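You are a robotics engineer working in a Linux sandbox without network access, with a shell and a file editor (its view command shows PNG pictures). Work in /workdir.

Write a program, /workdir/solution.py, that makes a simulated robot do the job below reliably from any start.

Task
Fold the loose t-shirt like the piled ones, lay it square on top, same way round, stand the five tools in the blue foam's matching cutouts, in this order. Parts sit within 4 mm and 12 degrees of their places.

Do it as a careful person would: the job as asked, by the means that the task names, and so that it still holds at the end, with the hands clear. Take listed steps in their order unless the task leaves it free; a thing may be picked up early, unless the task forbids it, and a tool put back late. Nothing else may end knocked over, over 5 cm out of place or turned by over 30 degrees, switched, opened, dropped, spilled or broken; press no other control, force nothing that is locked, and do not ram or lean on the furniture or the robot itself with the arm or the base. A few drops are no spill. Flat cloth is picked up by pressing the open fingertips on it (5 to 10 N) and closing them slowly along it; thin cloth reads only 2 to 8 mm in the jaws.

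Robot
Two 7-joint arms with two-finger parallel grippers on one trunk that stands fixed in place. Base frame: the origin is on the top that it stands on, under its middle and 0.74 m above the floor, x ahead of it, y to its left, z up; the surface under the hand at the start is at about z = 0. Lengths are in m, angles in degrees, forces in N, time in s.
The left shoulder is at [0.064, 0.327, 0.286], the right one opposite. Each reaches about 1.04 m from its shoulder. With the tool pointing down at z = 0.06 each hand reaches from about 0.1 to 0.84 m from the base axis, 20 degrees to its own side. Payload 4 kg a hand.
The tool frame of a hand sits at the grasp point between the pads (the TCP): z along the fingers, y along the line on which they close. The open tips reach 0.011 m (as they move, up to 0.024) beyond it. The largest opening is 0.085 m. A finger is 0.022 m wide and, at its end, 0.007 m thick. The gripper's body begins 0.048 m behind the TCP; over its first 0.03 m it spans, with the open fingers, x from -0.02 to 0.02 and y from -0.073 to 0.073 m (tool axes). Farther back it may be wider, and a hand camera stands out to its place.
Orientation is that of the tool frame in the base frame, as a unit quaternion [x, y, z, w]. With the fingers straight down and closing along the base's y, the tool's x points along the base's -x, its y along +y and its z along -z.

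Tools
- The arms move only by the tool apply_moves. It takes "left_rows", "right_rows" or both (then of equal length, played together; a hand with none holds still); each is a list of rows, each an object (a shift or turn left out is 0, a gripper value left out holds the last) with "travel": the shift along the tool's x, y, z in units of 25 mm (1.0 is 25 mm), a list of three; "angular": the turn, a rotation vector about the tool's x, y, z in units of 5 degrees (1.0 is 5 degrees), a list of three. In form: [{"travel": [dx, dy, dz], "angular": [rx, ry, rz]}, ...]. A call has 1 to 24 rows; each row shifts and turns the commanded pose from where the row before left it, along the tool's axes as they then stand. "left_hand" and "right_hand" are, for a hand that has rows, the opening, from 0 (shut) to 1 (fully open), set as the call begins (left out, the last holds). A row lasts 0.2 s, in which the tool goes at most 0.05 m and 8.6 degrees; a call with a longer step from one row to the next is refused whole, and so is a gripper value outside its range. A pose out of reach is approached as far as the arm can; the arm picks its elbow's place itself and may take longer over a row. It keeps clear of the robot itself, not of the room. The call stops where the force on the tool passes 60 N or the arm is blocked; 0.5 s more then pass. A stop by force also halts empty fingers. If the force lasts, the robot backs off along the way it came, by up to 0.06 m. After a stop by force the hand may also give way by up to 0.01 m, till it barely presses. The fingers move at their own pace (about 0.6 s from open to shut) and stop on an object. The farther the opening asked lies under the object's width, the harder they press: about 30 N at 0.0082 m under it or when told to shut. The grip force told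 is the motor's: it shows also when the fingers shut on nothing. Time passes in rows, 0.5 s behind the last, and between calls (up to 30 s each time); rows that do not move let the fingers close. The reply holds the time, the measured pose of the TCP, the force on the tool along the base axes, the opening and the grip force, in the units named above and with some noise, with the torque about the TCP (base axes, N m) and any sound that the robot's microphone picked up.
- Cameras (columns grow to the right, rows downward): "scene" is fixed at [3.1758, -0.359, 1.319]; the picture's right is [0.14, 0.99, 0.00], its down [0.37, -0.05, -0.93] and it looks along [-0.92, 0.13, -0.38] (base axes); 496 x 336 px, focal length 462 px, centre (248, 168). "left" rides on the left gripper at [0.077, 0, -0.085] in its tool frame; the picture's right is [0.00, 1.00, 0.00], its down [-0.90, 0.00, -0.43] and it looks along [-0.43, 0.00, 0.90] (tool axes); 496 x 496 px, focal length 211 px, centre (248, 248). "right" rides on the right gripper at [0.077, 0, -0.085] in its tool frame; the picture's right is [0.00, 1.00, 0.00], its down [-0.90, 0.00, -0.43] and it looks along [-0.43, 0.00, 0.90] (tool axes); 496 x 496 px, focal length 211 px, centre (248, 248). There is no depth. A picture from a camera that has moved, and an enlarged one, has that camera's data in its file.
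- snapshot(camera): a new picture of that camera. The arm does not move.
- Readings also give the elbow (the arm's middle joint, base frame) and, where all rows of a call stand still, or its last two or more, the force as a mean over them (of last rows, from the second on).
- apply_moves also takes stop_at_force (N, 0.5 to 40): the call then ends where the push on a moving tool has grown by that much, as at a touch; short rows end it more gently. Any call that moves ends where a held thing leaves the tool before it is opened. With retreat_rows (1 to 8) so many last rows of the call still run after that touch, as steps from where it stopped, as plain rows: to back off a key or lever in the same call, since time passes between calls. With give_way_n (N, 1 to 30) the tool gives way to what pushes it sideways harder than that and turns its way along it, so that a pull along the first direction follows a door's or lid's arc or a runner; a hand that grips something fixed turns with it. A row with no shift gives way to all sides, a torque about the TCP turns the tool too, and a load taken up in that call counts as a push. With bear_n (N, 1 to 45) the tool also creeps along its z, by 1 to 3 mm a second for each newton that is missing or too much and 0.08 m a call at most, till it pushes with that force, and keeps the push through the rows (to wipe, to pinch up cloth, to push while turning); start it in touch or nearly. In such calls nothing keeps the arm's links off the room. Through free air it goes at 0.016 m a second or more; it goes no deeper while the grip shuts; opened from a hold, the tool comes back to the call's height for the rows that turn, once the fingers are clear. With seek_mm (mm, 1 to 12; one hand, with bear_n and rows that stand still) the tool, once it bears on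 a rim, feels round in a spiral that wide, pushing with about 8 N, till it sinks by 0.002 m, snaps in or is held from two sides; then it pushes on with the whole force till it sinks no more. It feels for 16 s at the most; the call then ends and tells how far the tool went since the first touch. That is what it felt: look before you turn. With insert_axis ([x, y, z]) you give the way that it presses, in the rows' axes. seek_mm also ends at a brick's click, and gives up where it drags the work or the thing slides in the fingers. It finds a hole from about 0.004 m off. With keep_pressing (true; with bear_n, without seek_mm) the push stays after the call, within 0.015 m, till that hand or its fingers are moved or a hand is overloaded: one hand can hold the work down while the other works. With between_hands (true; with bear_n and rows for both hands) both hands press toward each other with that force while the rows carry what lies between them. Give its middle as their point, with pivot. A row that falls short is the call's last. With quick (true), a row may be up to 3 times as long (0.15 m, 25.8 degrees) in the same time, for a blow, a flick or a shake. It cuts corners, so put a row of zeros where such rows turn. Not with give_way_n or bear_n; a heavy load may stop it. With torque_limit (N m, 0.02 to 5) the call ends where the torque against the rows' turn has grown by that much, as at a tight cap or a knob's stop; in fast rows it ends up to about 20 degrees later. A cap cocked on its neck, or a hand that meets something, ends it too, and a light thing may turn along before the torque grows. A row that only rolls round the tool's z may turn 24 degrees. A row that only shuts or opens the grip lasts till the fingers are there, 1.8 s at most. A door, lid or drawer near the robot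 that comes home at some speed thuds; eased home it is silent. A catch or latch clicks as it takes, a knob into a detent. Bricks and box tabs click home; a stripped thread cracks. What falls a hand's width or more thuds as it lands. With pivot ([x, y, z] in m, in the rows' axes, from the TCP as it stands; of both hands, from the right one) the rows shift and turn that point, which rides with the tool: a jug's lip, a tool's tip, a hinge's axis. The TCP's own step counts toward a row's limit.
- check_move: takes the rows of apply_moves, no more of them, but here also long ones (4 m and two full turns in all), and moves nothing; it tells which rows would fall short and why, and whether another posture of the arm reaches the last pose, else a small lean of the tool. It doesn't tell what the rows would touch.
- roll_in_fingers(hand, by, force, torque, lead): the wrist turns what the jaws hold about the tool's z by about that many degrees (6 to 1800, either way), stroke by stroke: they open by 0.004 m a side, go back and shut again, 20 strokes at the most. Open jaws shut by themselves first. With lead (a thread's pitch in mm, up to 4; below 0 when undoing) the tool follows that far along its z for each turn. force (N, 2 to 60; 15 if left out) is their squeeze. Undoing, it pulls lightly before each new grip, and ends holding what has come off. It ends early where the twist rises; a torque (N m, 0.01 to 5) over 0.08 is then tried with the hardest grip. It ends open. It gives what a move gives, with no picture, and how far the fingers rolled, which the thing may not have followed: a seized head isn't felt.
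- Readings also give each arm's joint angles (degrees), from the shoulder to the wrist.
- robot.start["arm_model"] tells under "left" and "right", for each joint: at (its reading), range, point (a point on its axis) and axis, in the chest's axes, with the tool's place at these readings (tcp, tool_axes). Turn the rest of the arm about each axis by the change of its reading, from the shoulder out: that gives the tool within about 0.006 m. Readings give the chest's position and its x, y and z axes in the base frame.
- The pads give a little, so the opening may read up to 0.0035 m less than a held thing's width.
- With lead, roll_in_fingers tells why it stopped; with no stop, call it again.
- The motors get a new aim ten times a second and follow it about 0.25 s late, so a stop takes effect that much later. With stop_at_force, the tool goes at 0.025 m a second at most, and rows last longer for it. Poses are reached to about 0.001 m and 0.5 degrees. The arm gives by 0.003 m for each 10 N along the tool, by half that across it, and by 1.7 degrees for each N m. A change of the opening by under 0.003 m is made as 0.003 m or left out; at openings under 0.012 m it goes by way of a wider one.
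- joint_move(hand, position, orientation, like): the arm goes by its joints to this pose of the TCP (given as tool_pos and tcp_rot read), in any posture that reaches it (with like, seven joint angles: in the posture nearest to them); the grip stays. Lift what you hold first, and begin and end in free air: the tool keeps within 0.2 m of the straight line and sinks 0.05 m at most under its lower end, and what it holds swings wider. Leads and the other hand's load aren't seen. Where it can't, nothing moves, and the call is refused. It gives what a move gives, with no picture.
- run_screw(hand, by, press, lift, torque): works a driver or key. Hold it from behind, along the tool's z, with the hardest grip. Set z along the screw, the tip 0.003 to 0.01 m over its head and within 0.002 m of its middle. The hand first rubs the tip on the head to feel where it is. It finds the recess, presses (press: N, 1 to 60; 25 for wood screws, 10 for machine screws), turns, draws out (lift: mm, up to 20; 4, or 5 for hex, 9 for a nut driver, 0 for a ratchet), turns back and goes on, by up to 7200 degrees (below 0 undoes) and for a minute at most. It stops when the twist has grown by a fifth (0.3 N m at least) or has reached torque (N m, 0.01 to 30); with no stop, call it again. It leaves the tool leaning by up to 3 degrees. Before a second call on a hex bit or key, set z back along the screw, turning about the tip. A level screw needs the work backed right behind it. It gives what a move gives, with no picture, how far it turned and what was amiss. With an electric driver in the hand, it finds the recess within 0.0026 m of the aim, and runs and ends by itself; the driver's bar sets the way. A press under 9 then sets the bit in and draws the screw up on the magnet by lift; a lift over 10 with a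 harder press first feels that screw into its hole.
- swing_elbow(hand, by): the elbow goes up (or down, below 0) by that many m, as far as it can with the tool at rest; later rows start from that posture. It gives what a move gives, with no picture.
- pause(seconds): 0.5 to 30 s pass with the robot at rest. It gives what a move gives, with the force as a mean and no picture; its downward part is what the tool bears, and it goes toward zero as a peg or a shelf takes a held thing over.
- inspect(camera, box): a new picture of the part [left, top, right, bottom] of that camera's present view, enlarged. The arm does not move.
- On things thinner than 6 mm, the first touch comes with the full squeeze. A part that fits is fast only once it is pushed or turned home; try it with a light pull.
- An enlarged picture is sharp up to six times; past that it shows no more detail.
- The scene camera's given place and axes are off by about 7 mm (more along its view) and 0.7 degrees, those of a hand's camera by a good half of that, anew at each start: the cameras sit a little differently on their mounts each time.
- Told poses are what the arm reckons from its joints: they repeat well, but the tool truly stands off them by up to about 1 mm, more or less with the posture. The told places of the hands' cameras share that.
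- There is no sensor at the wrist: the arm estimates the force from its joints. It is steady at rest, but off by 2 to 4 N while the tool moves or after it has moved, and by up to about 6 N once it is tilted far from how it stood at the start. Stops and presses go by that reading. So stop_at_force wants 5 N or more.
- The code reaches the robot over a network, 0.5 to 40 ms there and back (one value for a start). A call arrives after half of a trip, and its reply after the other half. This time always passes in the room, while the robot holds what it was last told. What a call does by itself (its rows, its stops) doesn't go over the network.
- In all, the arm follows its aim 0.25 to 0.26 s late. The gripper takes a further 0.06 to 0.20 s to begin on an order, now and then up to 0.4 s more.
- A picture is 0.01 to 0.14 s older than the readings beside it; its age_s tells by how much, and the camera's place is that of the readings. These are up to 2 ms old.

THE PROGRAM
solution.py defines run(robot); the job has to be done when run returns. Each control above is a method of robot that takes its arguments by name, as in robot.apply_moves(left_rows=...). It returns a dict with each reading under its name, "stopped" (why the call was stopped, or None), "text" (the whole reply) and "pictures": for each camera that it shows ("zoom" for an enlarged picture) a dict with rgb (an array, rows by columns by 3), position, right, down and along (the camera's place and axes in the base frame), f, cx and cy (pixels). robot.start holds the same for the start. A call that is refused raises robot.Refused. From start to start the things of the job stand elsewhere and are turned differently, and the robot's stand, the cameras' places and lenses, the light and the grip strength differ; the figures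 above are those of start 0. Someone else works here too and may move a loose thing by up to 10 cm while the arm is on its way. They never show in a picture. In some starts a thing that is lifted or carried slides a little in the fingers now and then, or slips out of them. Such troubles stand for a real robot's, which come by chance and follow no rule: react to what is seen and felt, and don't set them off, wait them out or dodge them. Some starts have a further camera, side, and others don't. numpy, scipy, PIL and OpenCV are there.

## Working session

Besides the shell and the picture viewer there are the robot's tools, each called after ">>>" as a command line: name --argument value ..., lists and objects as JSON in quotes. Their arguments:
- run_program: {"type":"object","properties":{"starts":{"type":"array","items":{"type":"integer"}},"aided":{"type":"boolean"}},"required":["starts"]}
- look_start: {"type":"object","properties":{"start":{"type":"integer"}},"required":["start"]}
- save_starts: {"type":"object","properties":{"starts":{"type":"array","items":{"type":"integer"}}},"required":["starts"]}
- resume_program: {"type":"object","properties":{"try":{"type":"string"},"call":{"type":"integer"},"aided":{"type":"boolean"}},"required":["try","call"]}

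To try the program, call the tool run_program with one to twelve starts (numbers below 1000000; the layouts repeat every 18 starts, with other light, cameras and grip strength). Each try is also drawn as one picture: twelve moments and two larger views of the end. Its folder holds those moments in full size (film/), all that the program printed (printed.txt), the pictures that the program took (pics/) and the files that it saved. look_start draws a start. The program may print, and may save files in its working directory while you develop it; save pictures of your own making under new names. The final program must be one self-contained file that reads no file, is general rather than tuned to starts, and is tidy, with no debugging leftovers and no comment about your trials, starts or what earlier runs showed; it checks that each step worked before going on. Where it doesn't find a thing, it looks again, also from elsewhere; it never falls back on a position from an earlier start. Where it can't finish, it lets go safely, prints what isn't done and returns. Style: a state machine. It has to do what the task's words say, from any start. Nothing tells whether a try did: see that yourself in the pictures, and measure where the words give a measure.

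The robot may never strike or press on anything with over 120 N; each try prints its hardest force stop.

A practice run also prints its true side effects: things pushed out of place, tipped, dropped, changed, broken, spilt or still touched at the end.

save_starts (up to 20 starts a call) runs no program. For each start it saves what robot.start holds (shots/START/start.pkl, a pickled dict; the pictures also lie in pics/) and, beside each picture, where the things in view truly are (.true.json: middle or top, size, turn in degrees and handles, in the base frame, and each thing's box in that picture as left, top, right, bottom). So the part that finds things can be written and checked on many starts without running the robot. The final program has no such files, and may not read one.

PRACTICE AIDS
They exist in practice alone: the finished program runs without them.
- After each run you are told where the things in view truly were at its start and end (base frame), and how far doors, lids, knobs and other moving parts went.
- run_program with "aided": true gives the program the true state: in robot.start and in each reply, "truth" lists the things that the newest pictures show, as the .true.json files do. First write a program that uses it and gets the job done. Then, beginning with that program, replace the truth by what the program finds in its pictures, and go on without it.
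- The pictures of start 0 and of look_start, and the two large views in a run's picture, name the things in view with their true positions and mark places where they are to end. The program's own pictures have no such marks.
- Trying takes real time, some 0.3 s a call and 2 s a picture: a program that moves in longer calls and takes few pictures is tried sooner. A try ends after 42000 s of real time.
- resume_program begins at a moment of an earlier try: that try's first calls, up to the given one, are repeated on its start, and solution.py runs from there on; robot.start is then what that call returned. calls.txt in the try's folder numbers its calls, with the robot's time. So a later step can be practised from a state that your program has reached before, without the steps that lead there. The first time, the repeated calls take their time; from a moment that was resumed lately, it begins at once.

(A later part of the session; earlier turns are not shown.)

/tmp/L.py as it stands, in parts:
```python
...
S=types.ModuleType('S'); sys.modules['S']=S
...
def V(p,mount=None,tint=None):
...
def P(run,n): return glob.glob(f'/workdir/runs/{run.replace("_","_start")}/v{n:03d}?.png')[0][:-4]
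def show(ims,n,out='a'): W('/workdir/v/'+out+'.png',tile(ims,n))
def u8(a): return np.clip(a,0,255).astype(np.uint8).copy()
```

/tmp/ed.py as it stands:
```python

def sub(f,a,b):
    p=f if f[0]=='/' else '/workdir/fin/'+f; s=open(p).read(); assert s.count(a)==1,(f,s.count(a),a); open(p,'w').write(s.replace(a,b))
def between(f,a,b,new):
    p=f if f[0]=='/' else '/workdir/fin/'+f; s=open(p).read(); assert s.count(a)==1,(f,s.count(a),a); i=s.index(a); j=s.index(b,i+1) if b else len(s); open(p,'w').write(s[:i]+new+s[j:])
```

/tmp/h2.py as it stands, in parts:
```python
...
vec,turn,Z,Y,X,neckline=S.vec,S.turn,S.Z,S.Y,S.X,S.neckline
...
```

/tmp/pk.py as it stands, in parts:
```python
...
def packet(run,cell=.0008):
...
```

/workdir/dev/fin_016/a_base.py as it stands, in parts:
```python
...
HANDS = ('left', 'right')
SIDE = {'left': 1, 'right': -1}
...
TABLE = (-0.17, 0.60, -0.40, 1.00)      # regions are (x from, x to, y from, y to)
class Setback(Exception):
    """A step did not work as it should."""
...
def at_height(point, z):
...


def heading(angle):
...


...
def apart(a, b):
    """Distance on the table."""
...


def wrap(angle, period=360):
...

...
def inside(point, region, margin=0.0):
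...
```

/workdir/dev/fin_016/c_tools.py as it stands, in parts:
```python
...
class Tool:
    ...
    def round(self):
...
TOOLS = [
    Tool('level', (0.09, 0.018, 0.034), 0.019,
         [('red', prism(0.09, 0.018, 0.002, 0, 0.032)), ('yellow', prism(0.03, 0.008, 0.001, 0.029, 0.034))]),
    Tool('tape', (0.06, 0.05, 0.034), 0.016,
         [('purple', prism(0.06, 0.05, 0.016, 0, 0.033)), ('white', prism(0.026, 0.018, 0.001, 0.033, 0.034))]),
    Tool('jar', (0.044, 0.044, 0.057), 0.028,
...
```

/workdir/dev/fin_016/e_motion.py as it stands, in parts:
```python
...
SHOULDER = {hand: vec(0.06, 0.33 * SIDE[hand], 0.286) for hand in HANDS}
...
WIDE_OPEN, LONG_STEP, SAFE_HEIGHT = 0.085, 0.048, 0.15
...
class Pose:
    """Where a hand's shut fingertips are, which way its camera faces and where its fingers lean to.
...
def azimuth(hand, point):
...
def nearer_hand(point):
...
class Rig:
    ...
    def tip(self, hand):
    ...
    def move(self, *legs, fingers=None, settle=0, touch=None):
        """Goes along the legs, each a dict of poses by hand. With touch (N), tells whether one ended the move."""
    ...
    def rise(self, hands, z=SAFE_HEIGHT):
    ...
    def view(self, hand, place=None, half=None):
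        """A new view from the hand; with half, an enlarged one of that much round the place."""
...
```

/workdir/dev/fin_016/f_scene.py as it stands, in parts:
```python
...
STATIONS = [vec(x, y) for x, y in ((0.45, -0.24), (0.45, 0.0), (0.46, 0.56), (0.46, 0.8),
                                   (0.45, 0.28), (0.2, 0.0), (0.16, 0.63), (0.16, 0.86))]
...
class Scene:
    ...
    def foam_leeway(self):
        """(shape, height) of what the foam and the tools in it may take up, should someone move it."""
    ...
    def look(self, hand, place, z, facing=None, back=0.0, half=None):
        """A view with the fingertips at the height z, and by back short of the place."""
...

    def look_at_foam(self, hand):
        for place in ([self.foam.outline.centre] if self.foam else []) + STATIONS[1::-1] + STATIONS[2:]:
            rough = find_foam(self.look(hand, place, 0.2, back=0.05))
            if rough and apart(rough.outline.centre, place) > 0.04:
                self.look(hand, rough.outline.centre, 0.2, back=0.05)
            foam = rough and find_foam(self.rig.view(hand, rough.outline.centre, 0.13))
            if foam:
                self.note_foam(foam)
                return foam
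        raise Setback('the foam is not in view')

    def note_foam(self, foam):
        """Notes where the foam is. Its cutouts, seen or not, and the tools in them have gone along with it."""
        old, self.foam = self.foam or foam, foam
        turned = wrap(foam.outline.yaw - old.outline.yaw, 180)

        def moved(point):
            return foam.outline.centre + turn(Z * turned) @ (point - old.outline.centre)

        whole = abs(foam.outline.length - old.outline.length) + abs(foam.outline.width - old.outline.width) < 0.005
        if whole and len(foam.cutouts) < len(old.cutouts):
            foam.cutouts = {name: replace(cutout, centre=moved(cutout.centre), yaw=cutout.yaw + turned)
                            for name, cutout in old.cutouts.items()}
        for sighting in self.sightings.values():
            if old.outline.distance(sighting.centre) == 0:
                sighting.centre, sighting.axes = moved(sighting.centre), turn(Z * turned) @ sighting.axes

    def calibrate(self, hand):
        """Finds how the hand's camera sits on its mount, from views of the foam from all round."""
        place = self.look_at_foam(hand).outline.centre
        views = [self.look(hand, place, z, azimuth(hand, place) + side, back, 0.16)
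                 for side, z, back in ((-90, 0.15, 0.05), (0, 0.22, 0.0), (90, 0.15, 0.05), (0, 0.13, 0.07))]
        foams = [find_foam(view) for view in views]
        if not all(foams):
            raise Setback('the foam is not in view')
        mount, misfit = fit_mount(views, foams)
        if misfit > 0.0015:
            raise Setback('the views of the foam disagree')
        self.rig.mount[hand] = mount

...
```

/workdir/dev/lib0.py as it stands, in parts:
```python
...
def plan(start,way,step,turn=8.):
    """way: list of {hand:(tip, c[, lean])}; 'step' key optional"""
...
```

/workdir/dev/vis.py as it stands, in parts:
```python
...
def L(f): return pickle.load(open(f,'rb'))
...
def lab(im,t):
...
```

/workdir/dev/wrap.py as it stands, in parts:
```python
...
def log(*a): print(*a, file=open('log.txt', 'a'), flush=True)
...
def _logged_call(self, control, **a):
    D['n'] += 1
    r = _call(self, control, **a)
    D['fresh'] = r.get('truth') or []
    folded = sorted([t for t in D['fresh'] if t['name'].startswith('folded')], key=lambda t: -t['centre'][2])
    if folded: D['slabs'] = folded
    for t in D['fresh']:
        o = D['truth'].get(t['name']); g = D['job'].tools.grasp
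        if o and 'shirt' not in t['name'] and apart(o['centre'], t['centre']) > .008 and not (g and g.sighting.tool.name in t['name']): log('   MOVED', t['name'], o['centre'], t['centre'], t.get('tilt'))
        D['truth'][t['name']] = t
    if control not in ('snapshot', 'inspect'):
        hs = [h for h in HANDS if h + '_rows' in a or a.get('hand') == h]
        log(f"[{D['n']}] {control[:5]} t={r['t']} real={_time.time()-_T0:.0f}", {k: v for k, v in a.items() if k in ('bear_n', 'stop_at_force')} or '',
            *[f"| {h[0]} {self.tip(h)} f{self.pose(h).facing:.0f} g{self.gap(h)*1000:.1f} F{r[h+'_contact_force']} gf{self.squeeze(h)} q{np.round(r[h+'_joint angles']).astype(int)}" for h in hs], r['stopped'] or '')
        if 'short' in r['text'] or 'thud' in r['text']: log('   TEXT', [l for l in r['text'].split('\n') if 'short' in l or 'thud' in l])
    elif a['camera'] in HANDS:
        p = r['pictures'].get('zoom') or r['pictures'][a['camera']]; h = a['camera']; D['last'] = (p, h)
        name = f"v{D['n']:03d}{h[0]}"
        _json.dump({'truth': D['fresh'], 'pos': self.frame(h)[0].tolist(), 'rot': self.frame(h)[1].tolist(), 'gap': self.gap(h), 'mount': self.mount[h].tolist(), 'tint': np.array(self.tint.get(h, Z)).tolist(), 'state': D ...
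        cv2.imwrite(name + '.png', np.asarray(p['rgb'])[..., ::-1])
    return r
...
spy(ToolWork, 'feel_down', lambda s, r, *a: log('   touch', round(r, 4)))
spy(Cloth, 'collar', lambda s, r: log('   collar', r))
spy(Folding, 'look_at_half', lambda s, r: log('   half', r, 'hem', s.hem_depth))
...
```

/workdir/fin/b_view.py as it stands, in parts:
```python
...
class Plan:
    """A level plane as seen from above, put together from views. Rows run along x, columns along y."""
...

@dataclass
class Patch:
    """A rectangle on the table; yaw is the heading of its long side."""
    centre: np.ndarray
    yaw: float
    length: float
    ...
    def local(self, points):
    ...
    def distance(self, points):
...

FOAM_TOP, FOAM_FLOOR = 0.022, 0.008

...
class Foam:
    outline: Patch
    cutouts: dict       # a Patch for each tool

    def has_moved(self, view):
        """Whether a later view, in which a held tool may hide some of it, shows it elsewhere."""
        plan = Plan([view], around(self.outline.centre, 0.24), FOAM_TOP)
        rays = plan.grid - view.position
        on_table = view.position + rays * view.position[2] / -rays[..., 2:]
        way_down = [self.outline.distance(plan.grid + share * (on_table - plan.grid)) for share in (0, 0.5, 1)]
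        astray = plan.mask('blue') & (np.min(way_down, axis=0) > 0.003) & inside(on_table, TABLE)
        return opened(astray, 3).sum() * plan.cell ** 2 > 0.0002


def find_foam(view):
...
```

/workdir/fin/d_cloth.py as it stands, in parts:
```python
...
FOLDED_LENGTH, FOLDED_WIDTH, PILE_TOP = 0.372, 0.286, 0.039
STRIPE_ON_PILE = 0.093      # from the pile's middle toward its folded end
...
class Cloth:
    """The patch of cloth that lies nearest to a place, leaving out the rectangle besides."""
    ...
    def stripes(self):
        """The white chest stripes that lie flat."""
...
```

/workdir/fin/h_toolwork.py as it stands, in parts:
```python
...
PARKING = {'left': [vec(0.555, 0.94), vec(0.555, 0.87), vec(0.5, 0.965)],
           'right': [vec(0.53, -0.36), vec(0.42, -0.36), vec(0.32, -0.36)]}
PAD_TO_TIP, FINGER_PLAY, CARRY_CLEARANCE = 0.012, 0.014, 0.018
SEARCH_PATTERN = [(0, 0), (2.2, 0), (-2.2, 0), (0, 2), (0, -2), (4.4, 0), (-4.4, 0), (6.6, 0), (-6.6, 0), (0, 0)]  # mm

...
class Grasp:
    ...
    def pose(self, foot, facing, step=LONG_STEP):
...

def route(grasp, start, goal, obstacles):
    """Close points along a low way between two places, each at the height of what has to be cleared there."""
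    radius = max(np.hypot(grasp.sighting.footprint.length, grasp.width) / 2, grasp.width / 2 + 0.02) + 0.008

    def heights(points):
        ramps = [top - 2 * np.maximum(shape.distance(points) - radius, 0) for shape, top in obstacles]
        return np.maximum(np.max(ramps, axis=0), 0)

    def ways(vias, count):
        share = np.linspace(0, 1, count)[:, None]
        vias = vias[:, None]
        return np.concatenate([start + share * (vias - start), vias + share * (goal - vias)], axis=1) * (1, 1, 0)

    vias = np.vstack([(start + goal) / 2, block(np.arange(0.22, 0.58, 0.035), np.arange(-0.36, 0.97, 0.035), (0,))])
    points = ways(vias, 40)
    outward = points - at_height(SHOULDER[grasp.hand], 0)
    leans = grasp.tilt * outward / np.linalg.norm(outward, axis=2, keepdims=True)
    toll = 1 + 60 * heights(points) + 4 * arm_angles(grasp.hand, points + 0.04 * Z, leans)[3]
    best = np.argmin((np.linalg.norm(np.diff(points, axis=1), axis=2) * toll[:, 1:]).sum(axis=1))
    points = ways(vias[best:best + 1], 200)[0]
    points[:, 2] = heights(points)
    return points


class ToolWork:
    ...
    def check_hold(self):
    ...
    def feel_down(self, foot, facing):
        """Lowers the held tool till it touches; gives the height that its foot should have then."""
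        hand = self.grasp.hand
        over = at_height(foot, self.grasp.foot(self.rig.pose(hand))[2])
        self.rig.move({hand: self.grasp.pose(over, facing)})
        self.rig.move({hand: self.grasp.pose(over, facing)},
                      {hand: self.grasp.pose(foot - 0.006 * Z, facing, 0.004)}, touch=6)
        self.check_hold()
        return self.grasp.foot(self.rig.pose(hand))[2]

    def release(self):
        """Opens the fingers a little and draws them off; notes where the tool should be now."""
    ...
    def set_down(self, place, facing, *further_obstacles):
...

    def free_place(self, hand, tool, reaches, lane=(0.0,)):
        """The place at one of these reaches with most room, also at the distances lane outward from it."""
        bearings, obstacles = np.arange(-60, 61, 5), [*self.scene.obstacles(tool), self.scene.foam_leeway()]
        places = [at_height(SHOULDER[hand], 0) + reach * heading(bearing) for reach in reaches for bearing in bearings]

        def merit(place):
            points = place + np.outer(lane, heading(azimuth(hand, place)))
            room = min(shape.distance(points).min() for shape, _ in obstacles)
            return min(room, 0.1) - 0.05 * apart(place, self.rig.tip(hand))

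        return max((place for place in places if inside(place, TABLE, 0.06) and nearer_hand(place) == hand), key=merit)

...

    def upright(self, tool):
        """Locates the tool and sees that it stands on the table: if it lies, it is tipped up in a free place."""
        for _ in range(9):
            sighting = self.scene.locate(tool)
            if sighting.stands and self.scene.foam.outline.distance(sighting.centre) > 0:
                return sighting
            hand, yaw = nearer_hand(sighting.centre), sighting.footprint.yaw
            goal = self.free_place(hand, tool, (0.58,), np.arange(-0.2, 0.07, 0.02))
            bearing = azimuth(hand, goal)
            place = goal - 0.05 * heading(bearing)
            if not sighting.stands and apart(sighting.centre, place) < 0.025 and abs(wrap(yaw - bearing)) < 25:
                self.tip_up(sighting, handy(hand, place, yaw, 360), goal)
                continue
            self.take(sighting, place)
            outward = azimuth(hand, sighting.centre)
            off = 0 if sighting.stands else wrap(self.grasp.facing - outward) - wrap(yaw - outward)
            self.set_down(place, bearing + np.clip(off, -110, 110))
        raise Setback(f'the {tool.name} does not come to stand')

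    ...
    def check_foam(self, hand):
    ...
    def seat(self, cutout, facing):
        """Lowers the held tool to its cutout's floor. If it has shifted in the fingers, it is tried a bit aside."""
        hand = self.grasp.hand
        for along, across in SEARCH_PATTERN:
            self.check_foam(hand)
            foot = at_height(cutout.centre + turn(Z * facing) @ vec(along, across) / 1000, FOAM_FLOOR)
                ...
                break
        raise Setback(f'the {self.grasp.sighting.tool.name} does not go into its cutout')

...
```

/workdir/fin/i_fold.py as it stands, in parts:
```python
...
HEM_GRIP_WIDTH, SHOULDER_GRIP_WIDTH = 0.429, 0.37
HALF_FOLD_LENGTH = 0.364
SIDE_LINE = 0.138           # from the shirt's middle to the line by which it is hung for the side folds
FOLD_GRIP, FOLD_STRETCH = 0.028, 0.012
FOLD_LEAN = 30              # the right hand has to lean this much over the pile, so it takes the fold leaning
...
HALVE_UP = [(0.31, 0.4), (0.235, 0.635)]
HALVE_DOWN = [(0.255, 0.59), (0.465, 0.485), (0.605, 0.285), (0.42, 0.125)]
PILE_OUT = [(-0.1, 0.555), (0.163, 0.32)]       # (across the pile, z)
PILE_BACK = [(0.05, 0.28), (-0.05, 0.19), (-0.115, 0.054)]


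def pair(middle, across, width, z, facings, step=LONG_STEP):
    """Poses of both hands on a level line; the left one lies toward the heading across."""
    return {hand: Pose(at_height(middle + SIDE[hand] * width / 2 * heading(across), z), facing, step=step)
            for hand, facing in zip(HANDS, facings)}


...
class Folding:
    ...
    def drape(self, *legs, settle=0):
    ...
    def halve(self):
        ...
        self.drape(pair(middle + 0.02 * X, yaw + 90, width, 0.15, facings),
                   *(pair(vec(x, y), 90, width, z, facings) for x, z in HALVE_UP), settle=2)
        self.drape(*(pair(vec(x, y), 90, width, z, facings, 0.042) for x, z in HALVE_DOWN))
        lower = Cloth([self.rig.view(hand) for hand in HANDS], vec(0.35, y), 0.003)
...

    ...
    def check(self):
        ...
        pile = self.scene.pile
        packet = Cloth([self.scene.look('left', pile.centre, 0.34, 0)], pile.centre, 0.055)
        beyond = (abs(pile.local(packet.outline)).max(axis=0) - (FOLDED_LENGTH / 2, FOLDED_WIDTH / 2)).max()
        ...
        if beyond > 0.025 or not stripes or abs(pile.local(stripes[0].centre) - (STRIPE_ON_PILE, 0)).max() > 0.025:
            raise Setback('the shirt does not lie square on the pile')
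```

```bash
cd /workdir; cat > /tmp/e17.py <<'E'
from ed import *
sub('b_view.py','FOAM_TOP, FOAM_FLOOR = 0.022, 0.008','FOAM_SIZE, FOAM_TOP, FOAM_FLOOR = (0.19, 0.144), 0.022, 0.008')
sub('b_view.py','''    cutouts: dict       # a Patch for each tool
''','''    cutouts: dict       # a Patch for each tool

    @property
    def whole(self):
        return np.allclose((self.outline.length, self.outline.width), FOAM_SIZE, atol=0.007)
''')
between('f_scene.py','    def look_at_foam(self, hand):','    def calibrate(self, hand):','''    def look_at_foam(self, hand):
        """Finds the foam anew: near where it is thought to be, or else anywhere on the table."""
        known = [(self.foam.outline.centre, side) for side in (0, 60, -60)] if self.foam else []
        for place, side in known + [(place, 0) for place in STATIONS[1::-1] + STATIONS[2:]]:
            rough = find_foam(self.look(hand, place, 0.2, azimuth(hand, place) + side, back=0.05))
            if rough and apart(rough.outline.centre, place) > 0.04:
                self.look(hand, rough.outline.centre, 0.2, back=0.05)
            foam = rough and find_foam(self.rig.view(hand, rough.outline.centre, 0.13))
            if foam and foam.whole:
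                self.note_foam(foam)
                return foam
        raise Setback('the foam is not in view')

    def note_foam(self, foam):
        """Notes where the foam is. Its cutouts, seen or not, and the tools in them have gone along with it."""
        old, self.foam = self.foam or foam, foam
        turned = wrap(foam.outline.yaw - old.outline.yaw, 180)

        def moved(point):
            return foam.outline.centre + turn(Z * turned) @ (point - old.outline.centre)

        if len(foam.cutouts) < len(TOOLS):
            foam.cutouts.update({name: replace(cutout, centre=moved(cutout.centre), yaw=cutout.yaw + turned)
                                 for name, cutout in old.cutouts.items()})
        for sighting in self.sightings.values():
            if old.outline.distance(sighting.centre) == 0:
                sighting.centre, sighting.axes = moved(sighting.centre), turn(Z * turned) @ sighting.axes

''')
between('h_toolwork.py','SEARCH_PATTERN = ','\n\n\n@dataclass\nclass Grasp','''# Where a tool is tried on its cutout, in mm along and across the fingers' pads.
SEARCH_PATTERN = [(0, 0), (2.2, 0), (-2.2, 0), (0, 2), (0, -2), (2.2, 1.7), (-2.2, -1.7), (2.2, -1.7), (-2.2, 1.7),
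                  (4.4, 0), (-4.4, 0), (6.6, 0), (-6.6, 0), (0, 0)]''')
sub('h_toolwork.py','foot - 0.006 * Z, facing, 0.004)}, touch=6)','foot - 0.006 * Z, facing, 0.004)}, touch=7)')
between('h_toolwork.py','    def free_place(self','    def upright(self','''    def roomiest(self, hand, tool, places, lane=(0.0,)):
        """The one of these places that has most room, also at the distances lane outward from it."""
        obstacles = [*self.scene.obstacles(tool), self.scene.foam_leeway()]

        def room(points):
            return min(shape.distance(points).min() for shape, _ in obstacles)

        def merit(place):
            way = place + np.outer(lane, heading(azimuth(hand, place)))
            return min(room(place), 0.04) + min(room(way), 0.1) - 0.05 * apart(place, self.rig.tip(hand))

        best = max(places, key=merit)
        return best, room(best)

    def put_aside(self):
        """Gets rid of a held tool, or notes where it has slipped out."""
        hand, tool = self.grasp.hand, self.grasp.sighting.tool
        try:
            self.check_hold()
            place, _ = self.roomiest(hand, tool, places_at(hand, 0.4, 0.45, 0.5, 0.55) + PARKING[hand])
            self.set_down(place, azimuth(hand, place), self.scene.foam_leeway())
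        finally:
            if self.grasp:
                self.release()

''')
sub('h_toolwork.py','''            goal = self.free_place(hand, tool, (0.58,), np.arange(-0.2, 0.07, 0.02))
''','''            goal, room = self.roomiest(hand, tool, places_at(hand, 0.58), np.arange(-0.2, 0.07, 0.02))
            if room < 0.025:
                raise Setback(f'there is no room to stand the {tool.name} up')
''')
sub('h_toolwork.py','''def route(grasp, start''','''def places_at(hand, *reaches):
    """Places on the hand's side of the table at these distances from its shoulder."""
    places = [SHOULDER[hand] * (1, 1, 0) + reach * heading(angle) for reach in reaches for angle in range(-60, 61, 5)]
    return [place for place in places if inside(place, TABLE, 0.06) and nearer_hand(place) == hand]


def route(grasp, start''')
between('h_toolwork.py','        hand = self.grasp.hand\n        for along, across in SEARCH','        raise Setback(f\'the {self.grasp.sighting.tool.name} does not go','''        hand, heights = self.grasp.hand, []
        for along, across in SEARCH_PATTERN:
            self.check_foam(hand)
            foot = at_height(cutout.centre + turn(Z * facing) @ vec(along, across) / 1000, FOAM_FLOOR)
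            heights.append(self.feel_down(foot, facing))
            if heights[-1] < FOAM_TOP - 0.004:
                return self.check_foam(hand)
            self.rig.move({hand: self.grasp.pose(at_height(foot, heights[-1] + CARRY_CLEARANCE), facing, 0.02)})
            if sum(height > FOAM_TOP + 0.009 for height in heights) > 1:     # it hangs low, or meets something
                break
''')
E
cd /tmp && python3 e17.py && cd /workdir && grep -n -B2 -A28 "STATE stand_tools" runs/016_start0/log.txt | sed -n 1,5p; grep "touch" runs/016_start0/log.txt | tr '\n' ' '; echo; grep "touch" runs/016_start187/log.txt | awk '{printf "%s ", $2}'; for s in 13 14 3 4 5 7 9 43; do echo; grep "   touch" runs/016_start$s/log.txt | awk '{printf "%s ", $2}'; done
```

```text
282-[296] apply t=509.2 real=6278  | r [ 0.27   -0.1374  0.1993] f43 g85.3 F[-2.3, 1.1, -0.1] gf0.1 q[ 36   4  -6 120   1  57  -1] 
283-   foam [ 0.3067 -0.1038  0.    ] -89.8 {'tape': array([ 0.2748, -0.0591]), 'level': array([ 0.3516, -0.0685]), 'jar': array([ 0.273 , -0.1588]), 'padlock': array([ 0.3518, -0.1637]), 'penlight': array([ 0.3149, -0.1156])} ([0.308, -0.104, 0.011], 90.0)
284:STATE stand_tools call 299
285-[300] apply t=511.8 real=6289  | r [ 0.2993 -0.3569  0.1396] f-7 g85.3 F[-2.7, 1.4, 1.7] gf0.1 q[  9   4  18 134  -2  42   3] 
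286-   spot level v302 (array([ 0.3192, -0.3596,  0.017 ]), 'q', np.float64(0.87), 'stands') ('err', array([-1.8,  0.4,  0. ]), np.float64(0.3), 'tilt', 0)
   touch 0.0002    touch -0.0001    touch -0.0003    touch -0.0003    touch -0.0007    touch 0.0218    touch 0.0218    touch 0.0331    touch 0.022    touch 0.0214    touch 0.0219    touch 0.0216    touch 0.0216    touch 0.0222    touch 0.0215    touch -0.0002    touch 0.0083    touch 0.0081    touch 0.0221    touch 0.0221    touch 0.0081    touch 0.0225    touch 0.0227    touch 0.0086    touch 0.0215    touch 0.0208    touch 0.0086 
-0.0002 0.0004 -0.0004 -0.0004 0.0008 0.0208 0.0209 0.0077 0.0214 0.0213 0.0075 0.0082 0.0075 0.0216 0.0215 0.0214 0.0212 0.0212 0.0213 0.0209 0.0213 0.021 0.0215 -0.0005 0.0206 0.0205 0.0206 0.0206 0.0206 0.0206 0.0205 0.0204 0.0204 0.0204 -0.0014 0.0226 0.0227 0.0226 0.0222 0.0226 0.0226 0.0223 0.0226 0.0225 0.0223 0.0005 0.0228 0.0225 0.0217 0.0226 0.0227 0.0227 0.0227 0.0225 0.0223 0.0224 0.0005 0.0214 0.0217 0.0215 0.0216 0.0218 0.0216 0.0215 0.0215 0.0217 0.0216 -0.0002 0.0209 0.0213 0.0209 0.0208 0.0211 0.0207 0.0208 0.0208 0.0211 0.0207 -0.001 0.0224 0.0224 0.0084 
0.0005 -0.0006 0.0137 0.0026 0.0015 0.0081 0.0225 0.0092 0.0255 0.0115 0.0219 0.0084 0.0083 
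0.0006 -0.0002 -0.0004 0.0 0.001 0.0081 0.0223 0.0088 0.009 0.009 0.0221 0.0208 0.0219 0.0218 0.0081 
0.0006 0.0008 0.0002 0.0003 0.0008 0.0077 0.0076 0.0082 0.0079 0.0083 
-0.0006 -0.0002 0.0005 0.0003 0.001 0.0083 0.0082 0.0084 0.0079 0.0087 
0.0005 0.0004 -0.0002 0.0 0.0006 0.0009 0.0212 0.0209 0.0076 0.0224 0.0227 0.0083 0.0217 0.008 0.0075 0.0227 0.0225 0.0086 
0.0011 0.0007 -0.0001 0.0239 -0.0006 0.0083 0.0085 0.0217 0.0085 0.0075 0.0074 
0.0 -0.0005 0.0001 0.0038 -0.0 0.0003 0.0077 0.009 0.0084 0.0249 0.0113 0.0214 0.0082 
0.0002 -0.0001 0.0001 0.0006 -0.0008 0.0082 0.0093 0.0086 0.0079 0.009 
```

```bash
cd /workdir; grep -l "seek_mm" runs/*/solution.py dev/*.py 2>/dev/null | head; grep -h "seek" runs/*/calls.txt | head -5; grep -hi "seek\|spiral\|drag" runs/0*/log.txt runs/0*/printed.txt 2>/dev/null | cut -c1-260 | head; ls runs | head -40
```

```text
002_start1
003_start0
004_start0
005_start3
006_start15
006_start7
006_start8
006_start9
008_start0
008_start1
008_start13
008_start14
008_start3
008_start4
008_start43
008_start7
009_start0
009_start1
009_start13
009_start14
009_start187
009_start2
009_start3
009_start4
009_start43
009_start5
009_start7
009_start9
010_start0
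010_start1
010_start13
010_start14
010_start3
010_start4
010_start43
010_start7
011_start0
011_start1
011_start13
011_start14
```

```bash
cd /workdir; cat /tmp/hv.py /tmp/h1.py; python3 /tmp/h1.py 016 2>&1 | tail -15
```

```text
from L import *
import re
def shirts(run,states=('halve',)):
    L=open(f'/workdir/runs/{run.replace("_","_start")}/log.txt').read().split('\n'); out=[]; st=None
    for l in L:
        if l.startswith('STATE'): st=l.split()[1]
        if l.startswith('   SHIRT') and st in states:
            n=int(l.split()[1][1:]); out.append((n,[V(P(run,n-1)),V(P(run,n))],eval(l[l.index('{'):])))
    return out
def draw(run,n,vs,t,cell=.0014):
    plan=S.Plan(vs,(.14,.66,-.36,.36),.005,cell); im=u8(plan.rgb)
    for k,c in enumerate(t.get('own_corners',[])):
        p=((np.array(c)-plan.origin)[1::-1]/cell).astype(int); cv2.circle(im,tuple(map(int,p)),4,(0,255,0) if k<2 else (0,0,255),1)
    return lab(im,f'{run} v{n}')
if __name__=='__main__':
    show([draw(r,*s) for r in sys.argv[2:] for s in shirts(r)[:2]],int(sys.argv[1]))
from hv import *
import os
for d in sorted(glob.glob('/workdir/runs/01[56]_start*')):
    run=d.split('/')[-1].replace('_start','_'); L=open(d+'/log.txt').read().split('\n')
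    T=[eval(l[l.index('{'):]) for l in L if l.startswith('   T halve')]
    sh=shirts(run)
    if len(sh)<2 or len(T)<3: continue
    col=[l for l in L if l.startswith('   collar')][0]
    hang=np.array(T[0]['own_corners']); 
    i=[k for k,l in enumerate(L) if l.startswith('STATE halve')][0]
    gl=[l for l in L[i:] if 'bear_n' in l][1]; g=re.findall(r' g(\S+)',gl)
    n,vs,t=sh[1]; c=S.Cloth(vs,S.vec(.4,-.015),.005); oc=np.array(t['own_corners']); st=c.stripes()
    try: co,cy=c.collar()
    except S.Setback: co,cy=np.array(t.get('top_edge',[np.nan]*3)),np.nan
    f=c.span(S.vec(.55,0),S.Y)
    print(run, col[17:42], col[-22:-15] if 0 else re.findall(r'float64\((\S{5})',col), 'gaps',g[0::2],'| hang hem y %.3f dz %.3f'%(hang[:2,1].mean(),hang[1,2]-hang[0,2]),'| hem y %.3f x %.3f %.3f'%(oc[:2,1].mean(),oc[0,0],oc[1,0]),'| collar',co[:2].round(3),round(cy,1),'stripe',st and (st[0].centre[:2].round(3),round(S.wrap(st[0].yaw+90,180),1)),'fold %.3f %.3f'%f)
Traceback (most recent call last):
  File "/tmp/h1.py", line 13, in <module>
    try: co,cy=c.collar()
               ~~~~~~~~^^
TypeError: Cloth.collar() missing 1 required positional argument: 'tolerance'
```

```bash
cd /tmp; sed -i 's/c.collar()/c.collar(.012)/' h1.py; python3 h1.py; cat > /tmp/lw.py <<'E'
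from L import *
def lower(run):
    d=f'/workdir/runs/{run.replace("_","_start")}/'; L=open(d+'log.txt').read().split('\n')
    T=[k for k,l in enumerate(L) if l.startswith('   T halve')]
    if len(T)<3: return
    n=int([l for l in L[:T[1]] if l.startswith('[')][-1][1:].split(']')[0])
    vs=[V(P(run,n+1)),V(P(run,n+2))]
    return vs,eval(L[T[1]][L[T[1]].index('{'):])
if __name__=='__main__':
    ims=[]
    for run in sys.argv[2:]:
        r=lower(run)
        if not r: continue
        vs,t=r; plan=S.Plan(vs,(.14,.66,-.36,.36),.003,.0015); im=u8(plan.rgb)
        for k,c in enumerate(t.get('own_corners',[])[:2]):
            p=((np.array(c)-plan.origin)[1::-1]/.0015).astype(int); cv2.circle(im,tuple(map(int,p)),4,(0,255,0),1)
        ims.append(lab(im,run))
    show(ims,int(sys.argv[1]))
E
python3 lw.py 4 016_0 016_1 016_3 016_4 016_5 016_7 016_9 016_13 016_14 016_43 016_187
```

```text
015_0 [0.271 , 0.0327, 0.    ]) ['-0.42'] gaps ['6.4', '6.8'] | hang hem y -0.041 dz -0.014 | hem y -0.024 x 0.314 0.303 | collar [ 0.219 -0.018] -1.8 stripe (array([ 0.487, -0.024]), np.float64(-1.5)) fold -0.273 0.218
015_1 [0.2679, 0.0151, 0.    ]) ['0.122'] gaps ['4.8', '6.0'] | hang hem y -0.068 dz -0.016 | hem y -0.058 x 0.288 0.326 | collar [ 0.221 -0.011] -3.8 stripe (array([ 0.48 , -0.031]), np.float64(-2.9)) fold -0.266 0.198
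015_13 [0.2617, 0.0346, 0.    ]) ['-1.16'] gaps ['2.6', '3.2'] | hang hem y -0.043 dz -0.021 | hem y -0.029 x 0.342 0.328 | collar [ 0.209 -0.016] -3.2 stripe (array([ 0.466, -0.024]), np.float64(0.0)) fold -0.260 0.180
015_187 [0.268 , 0.0152, 0.    ]) ['0.266'] gaps ['4.0', '6.8'] | hang hem y -0.017 dz 0.000 | hem y -0.009 x 0.341 0.305 | collar [ 0.209 -0.018] 0.3 stripe (array([ 0.473, -0.024]), np.float64(-0.0)) fold -0.171 0.153
015_3 [0.275 , 0.0194, 0.    ]) ['0.160'] gaps ['4.8', '3.5'] | hang hem y -0.030 dz -0.013 | hem y -0.029 x 0.310 0.310 | collar [ 0.224 -0.02 ] -2.3 stripe (array([ 0.491, -0.031]), np.float64(-3.5)) fold -0.280 0.198
015_4 [0.2629, 0.0417, 0.    ]) ['-0.91'] gaps ['4.0', '4.4'] | hang hem y -0.005 dz 0.000 | hem y -0.035 x 0.304 0.338 | collar [ 0.216 -0.02 ] -1.1 stripe (array([ 0.485, -0.024]), np.float64(-0.8)) fold -0.260 0.191
015_43 [0.2592, 0.0258, 0.    ]) ['-0.37'] gaps ['4.4', '3.2'] | hang hem y -0.075 dz -0.021 | hem y -0.063 x 0.311 0.330 | collar [ 0.221 -0.014] -3.1 stripe (array([ 0.481, -0.031]), np.float64(-2.4)) fold -0.279 0.194
015_7 [0.2654, 0.0416, 0.    ]) ['-1.53'] gaps ['5.3', '3.6'] | hang hem y 0.011 dz -0.009 | hem y -0.014 x 0.313 0.299 | collar [ 0.218 -0.02 ] -0.3 stripe (array([ 0.486, -0.019]), np.float64(-0.2)) fold -0.254 0.222
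015_9 [0.2764, 0.0226, 0.    ]) ['0.359'] gaps ['3.5', '4.5'] | hang hem y -0.026 dz -0.008 | hem y -0.029 x 0.297 0.300 | collar [ 0.22  -0.012] -2.4 stripe (array([ 0.485, -0.024]), np.float64(-1.7)) fold -0.274 0.217
016_0 [0.2735, 0.0224, 0.    ]) ['0.198'] gaps ['4.8', '4.0'] | hang hem y -0.042 dz -0.006 | hem y -0.042 x 0.322 0.327 | collar [ 0.223 -0.017] -1.8 stripe (array([ 0.491, -0.022]), np.float64(-0.8)) fold -0.272 0.193
016_1 [0.2701, 0.0243, 0.    ]) ['0.328'] gaps ['2.3', '3.9'] | hang hem y -0.044 dz -0.017 | hem y -0.049 x 0.306 0.305 | collar [ 0.23  -0.015] -3.3 stripe (array([ 0.491, -0.026]), np.float64(-1.4)) fold -0.287 0.181
016_13 [0.2674, 0.0384, 0.    ]) ['-0.43'] gaps ['2.9', '3.2'] | hang hem y -0.034 dz -0.006 | hem y -0.027 x 0.294 0.332 | collar [ 0.212 -0.017] 0.5 stripe (array([ 0.474, -0.022]), np.float64(-0.0)) fold -0.257 0.196
016_14 [0.2657, 0.037 , 0.    ]) ['-1.06'] gaps ['4.4', '4.4'] | hang hem y -0.045 dz -0.017 | hem y -0.043 x 0.266 0.334 | collar [ 0.2   -0.018] -2.6 stripe (array([ 0.467, -0.022]), np.float64(-1.5)) fold -0.269 0.206
016_187 [0.2686, 0.0143, 0.    ]) ['-0.03'] gaps ['5.8', '6.5'] | hang hem y -0.051 dz -0.014 | hem y -0.048 x 0.262 0.309 | collar [ 0.21  -0.016] -3.1 stripe (array([ 0.474, -0.032]), np.float64(-2.2)) fold -0.225 0.198
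016_3 [0.2733, 0.0194, 0.    ]) ['0.107'] gaps ['4.0', '4.4'] | hang hem y -0.019 dz 0.001 | hem y -0.022 x 0.312 0.287 | collar [ 0.215 -0.023] -0.2 stripe (array([ 0.483, -0.022]), np.float64(-0.6)) fold -0.271 0.217
016_4 [0.2649, 0.0417, 0.    ]) ['-0.94'] gaps ['4.8', '4.8'] | hang hem y -0.045 dz -0.025 | hem y -0.051 x 0.299 0.276 | collar [ 0.21  -0.018] 1.0 stripe (array([ 0.478, -0.019]), np.float64(-0.2)) fold -0.265 0.214
016_43 [0.2716, 0.0223, 0.    ]) ['0.753'] gaps ['2.7', '4.4'] | hang hem y -0.003 dz 0.012 | hem y -0.005 x 0.329 0.320 | collar [ 0.224 -0.02 ] 1.3 stripe (array([ 0.488, -0.022]), np.float64(0.6)) fold -0.263 0.226
016_5 [0.2615, 0.0416, 0.    ]) ['-1.86'] gaps ['4.5', '3.2'] | hang hem y -0.046 dz -0.004 | hem y -0.029 x 0.348 0.342 | collar [ 0.22  -0.017] -2.2 stripe (array([ 0.485, -0.026]), np.float64(-1.7)) fold -0.276 0.178
016_7 [0.2693, 0.0297, 0.    ]) ['-1.12'] gaps ['5.9', '5.0'] | hang hem y -0.012 dz -0.011 | hem y -0.029 x 0.332 0.336 | collar [ 0.21  -0.014] -4.6 stripe (array([ 0.47 , -0.034]), np.float64(-4.1)) fold -0.143 0.191
016_9 [0.2702, 0.0368, 0.    ]) ['-1.04'] gaps ['3.5', '4.5'] | hang hem y -0.033 dz -0.011 | hem y -0.022 x 0.307 0.292 | collar [ 0.22  -0.014] -3.5 stripe (array([ 0.486, -0.029]), np.float64(-3.0)) fold -0.279 0.210
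```

View /workdir/v/a.png

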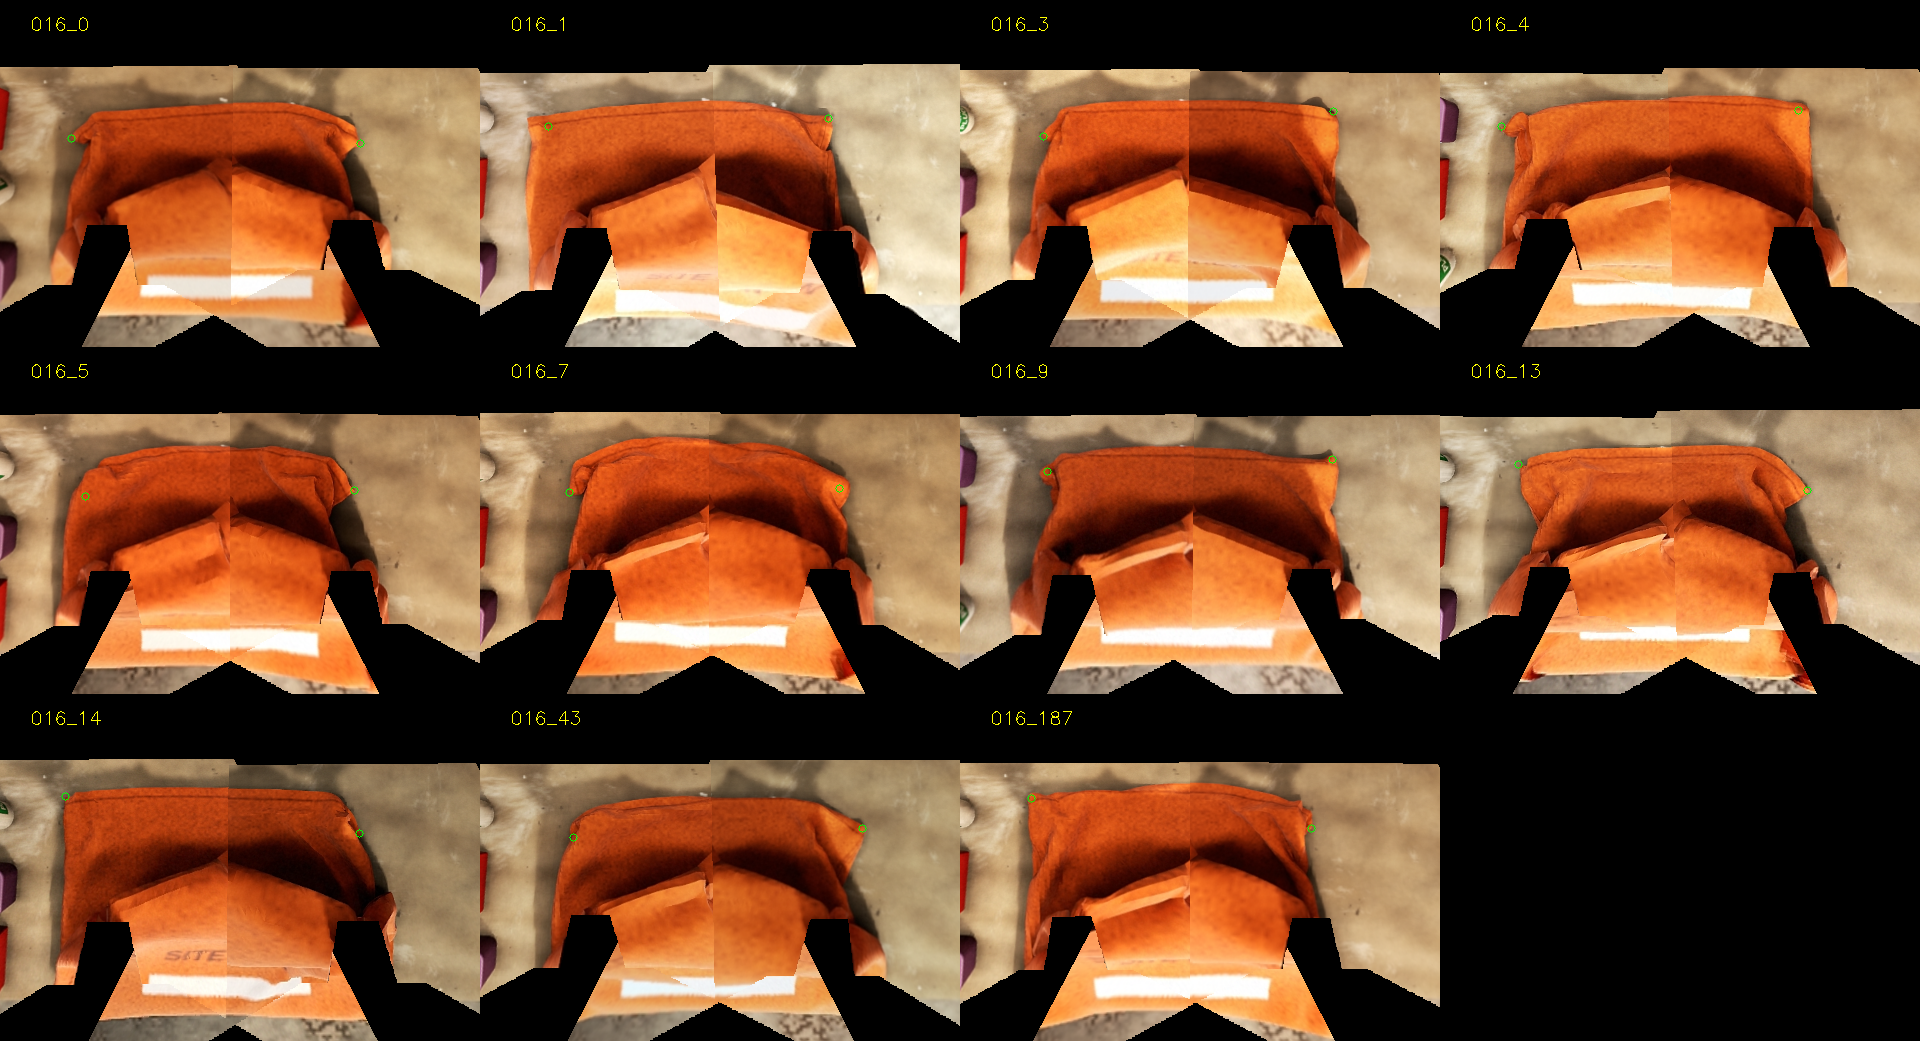

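```bash
cd /workdir; cat > /tmp/e18.py <<'E'
from ed import *
sub('i_fold.py','''PILE_OUT = [(-0.1, 0.555), (0.163, 0.32)]       # (across the pile, z)
PILE_BACK = [(0.05, 0.28), (-0.05, 0.19), (-0.115, 0.054)]
''','''PILE_OUT = [(-0.1, 0.555), (0.157, 0.32)]       # (across the pile, z)
PILE_BACK = [(-0.12, 0.054)]
''')
sub('i_fold.py','''def pair(middle, across, width, z, facings, step=LONG_STEP):
    """Poses of both hands on a level line; the left one lies toward the heading across."""
    return {hand: Pose(at_height(middle + SIDE[hand] * width / 2 * heading(across), z), facing, step=step)
            for hand, facing in zip(HANDS, facings)}
''','''def pair(middle, across, width, z, facings, step=LONG_STEP, rise=0.0):
    """Poses of both hands on a line; the left one lies toward the heading across, and is higher by rise."""
    half = (width * heading(across) + rise * Z) / 2
    return {hand: Pose(at_height(middle, z) + SIDE[hand] * half, facing, step=step)
            for hand, facing in zip(HANDS, facings)}
''')
sub('i_fold.py','''*(pair(vec(x, y), 90, width, z, facings) for x, z in HALVE_UP), settle=2)
        self.drape(*(pair(vec(x, y), 90, width, z, facings, 0.042) for x, z in HALVE_DOWN))''','''*(pair(vec(x, y), 90, width, z, facings, rise=HALVE_RISE) for x, z in HALVE_UP), settle=2)
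        self.drape(*(pair(vec(x, y), 90, width, z, facings, 0.042, HALVE_RISE) for x, z in HALVE_DOWN))''')
sub('i_fold.py','''HALF_FOLD_LENGTH = 0.364
''','''HALF_FOLD_LENGTH = 0.364
HALVE_RISE = 0.01           # of the left shoulder over the right one: it lengthens the side that is folded first
''')
between('i_fold.py','        packet = Cloth([self.scene.look(','            raise Setback(\'the shirt does not lie square','''        packet = Cloth([self.scene.look('left', pile.centre, 0.34, 0)], pile.centre, 0.06)
        beyond = (abs(pile.local(packet.outline)) - (FOLDED_LENGTH / 2, FOLDED_WIDTH / 2)).max(axis=1)
        centred = any(abs(pile.local(stripe.centre) - (STRIPE_ON_PILE, 0)).max() < 0.025 for stripe in packet.stripes())
        if np.percentile(beyond, 95) > 0.015 or beyond.max() > 0.03 or not centred:
''')
sub('/workdir/dev/wrap.py',"    D['n'] += 1\n","    D['n'] += 1\n    if D['n'] > 680: raise RuntimeError('call limit')\n")
sub('/workdir/dev/wrap.py',"lambda s, r: log('   collar', r))","lambda s, r, *a: log('   collar', r))")
E
cd /tmp; python3 e18.py; cat > /tmp/ck.py <<'E'
from L import *
import re
for d in sorted(glob.glob(f'/workdir/runs/{sys.argv[1]}_start*')):
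    L=open(d+'/log.txt').read().split('\n')
    i=[k for k,l in enumerate(L) if l.startswith('STATE check_fold')]
    if not i: continue
    n0=int(L[i[0]].split()[-1]); v=V(sorted(f for f in glob.glob(d+'/v???l.png') if int(f[-8:-5])>n0)[0][:-4])
    m=re.match(r'\s+pile v\d+ \[([^\]]*)\] (\S+)',[l for l in L[:i[0]] if l.startswith('   pile')][-1])
    pile=S.Patch(np.array(m[1].split(),float),float(m[2]),.372,.286)
    p=S.Cloth([v],pile.centre,.06); loc=pile.local(p.outline); b=(abs(loc)-(.186,.143)).max(1)
    print(d[-8:],'p95 %.0f max %.0f'%(np.percentile(b,95)*1e3,b.max()*1e3),'ext',(loc.min(0)*1e3).round(),(loc.max(0)*1e3).round(),[((pile.local(s.centre)-(.093,0))*1e3).round() for s in p.stripes()])
E
python3 ck.py 016
```

```text
6_start0 p95 6 max 7 ext [-169. -139.] [192. 150.] [array([-0., -5.])]
_start13 p95 11 max 13 ext [-176. -143.] [194. 156.] [array([-10.,  -1.])]
_start14 p95 8 max 14 ext [-177. -143.] [186. 157.] [array([-10.,  -3.])]
start187 p95 10 max 14 ext [-166. -157.] [188. 154.] [array([-2., -7.])]
6_start3 p95 13 max 25 ext [-169. -154.] [211. 144.] [array([-1.,  0.])]
6_start4 p95 11 max 13 ext [-177. -156.] [179. 146.] [array([ -9., -10.])]
_start43 p95 15 max 21 ext [-171. -161.] [207. 153.] [array([-8., -3.])]
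6_start5 p95 8 max 21 ext [-163. -146.] [188. 164.] [array([ 2., -5.])]
6_start7 p95 18 max 20 ext [-163. -163.] [180. 155.] [array([-5.,  3.])]
6_start9 p95 8 max 11 ext [-169. -154.] [187. 147.] [array([-5., -2.])]
```

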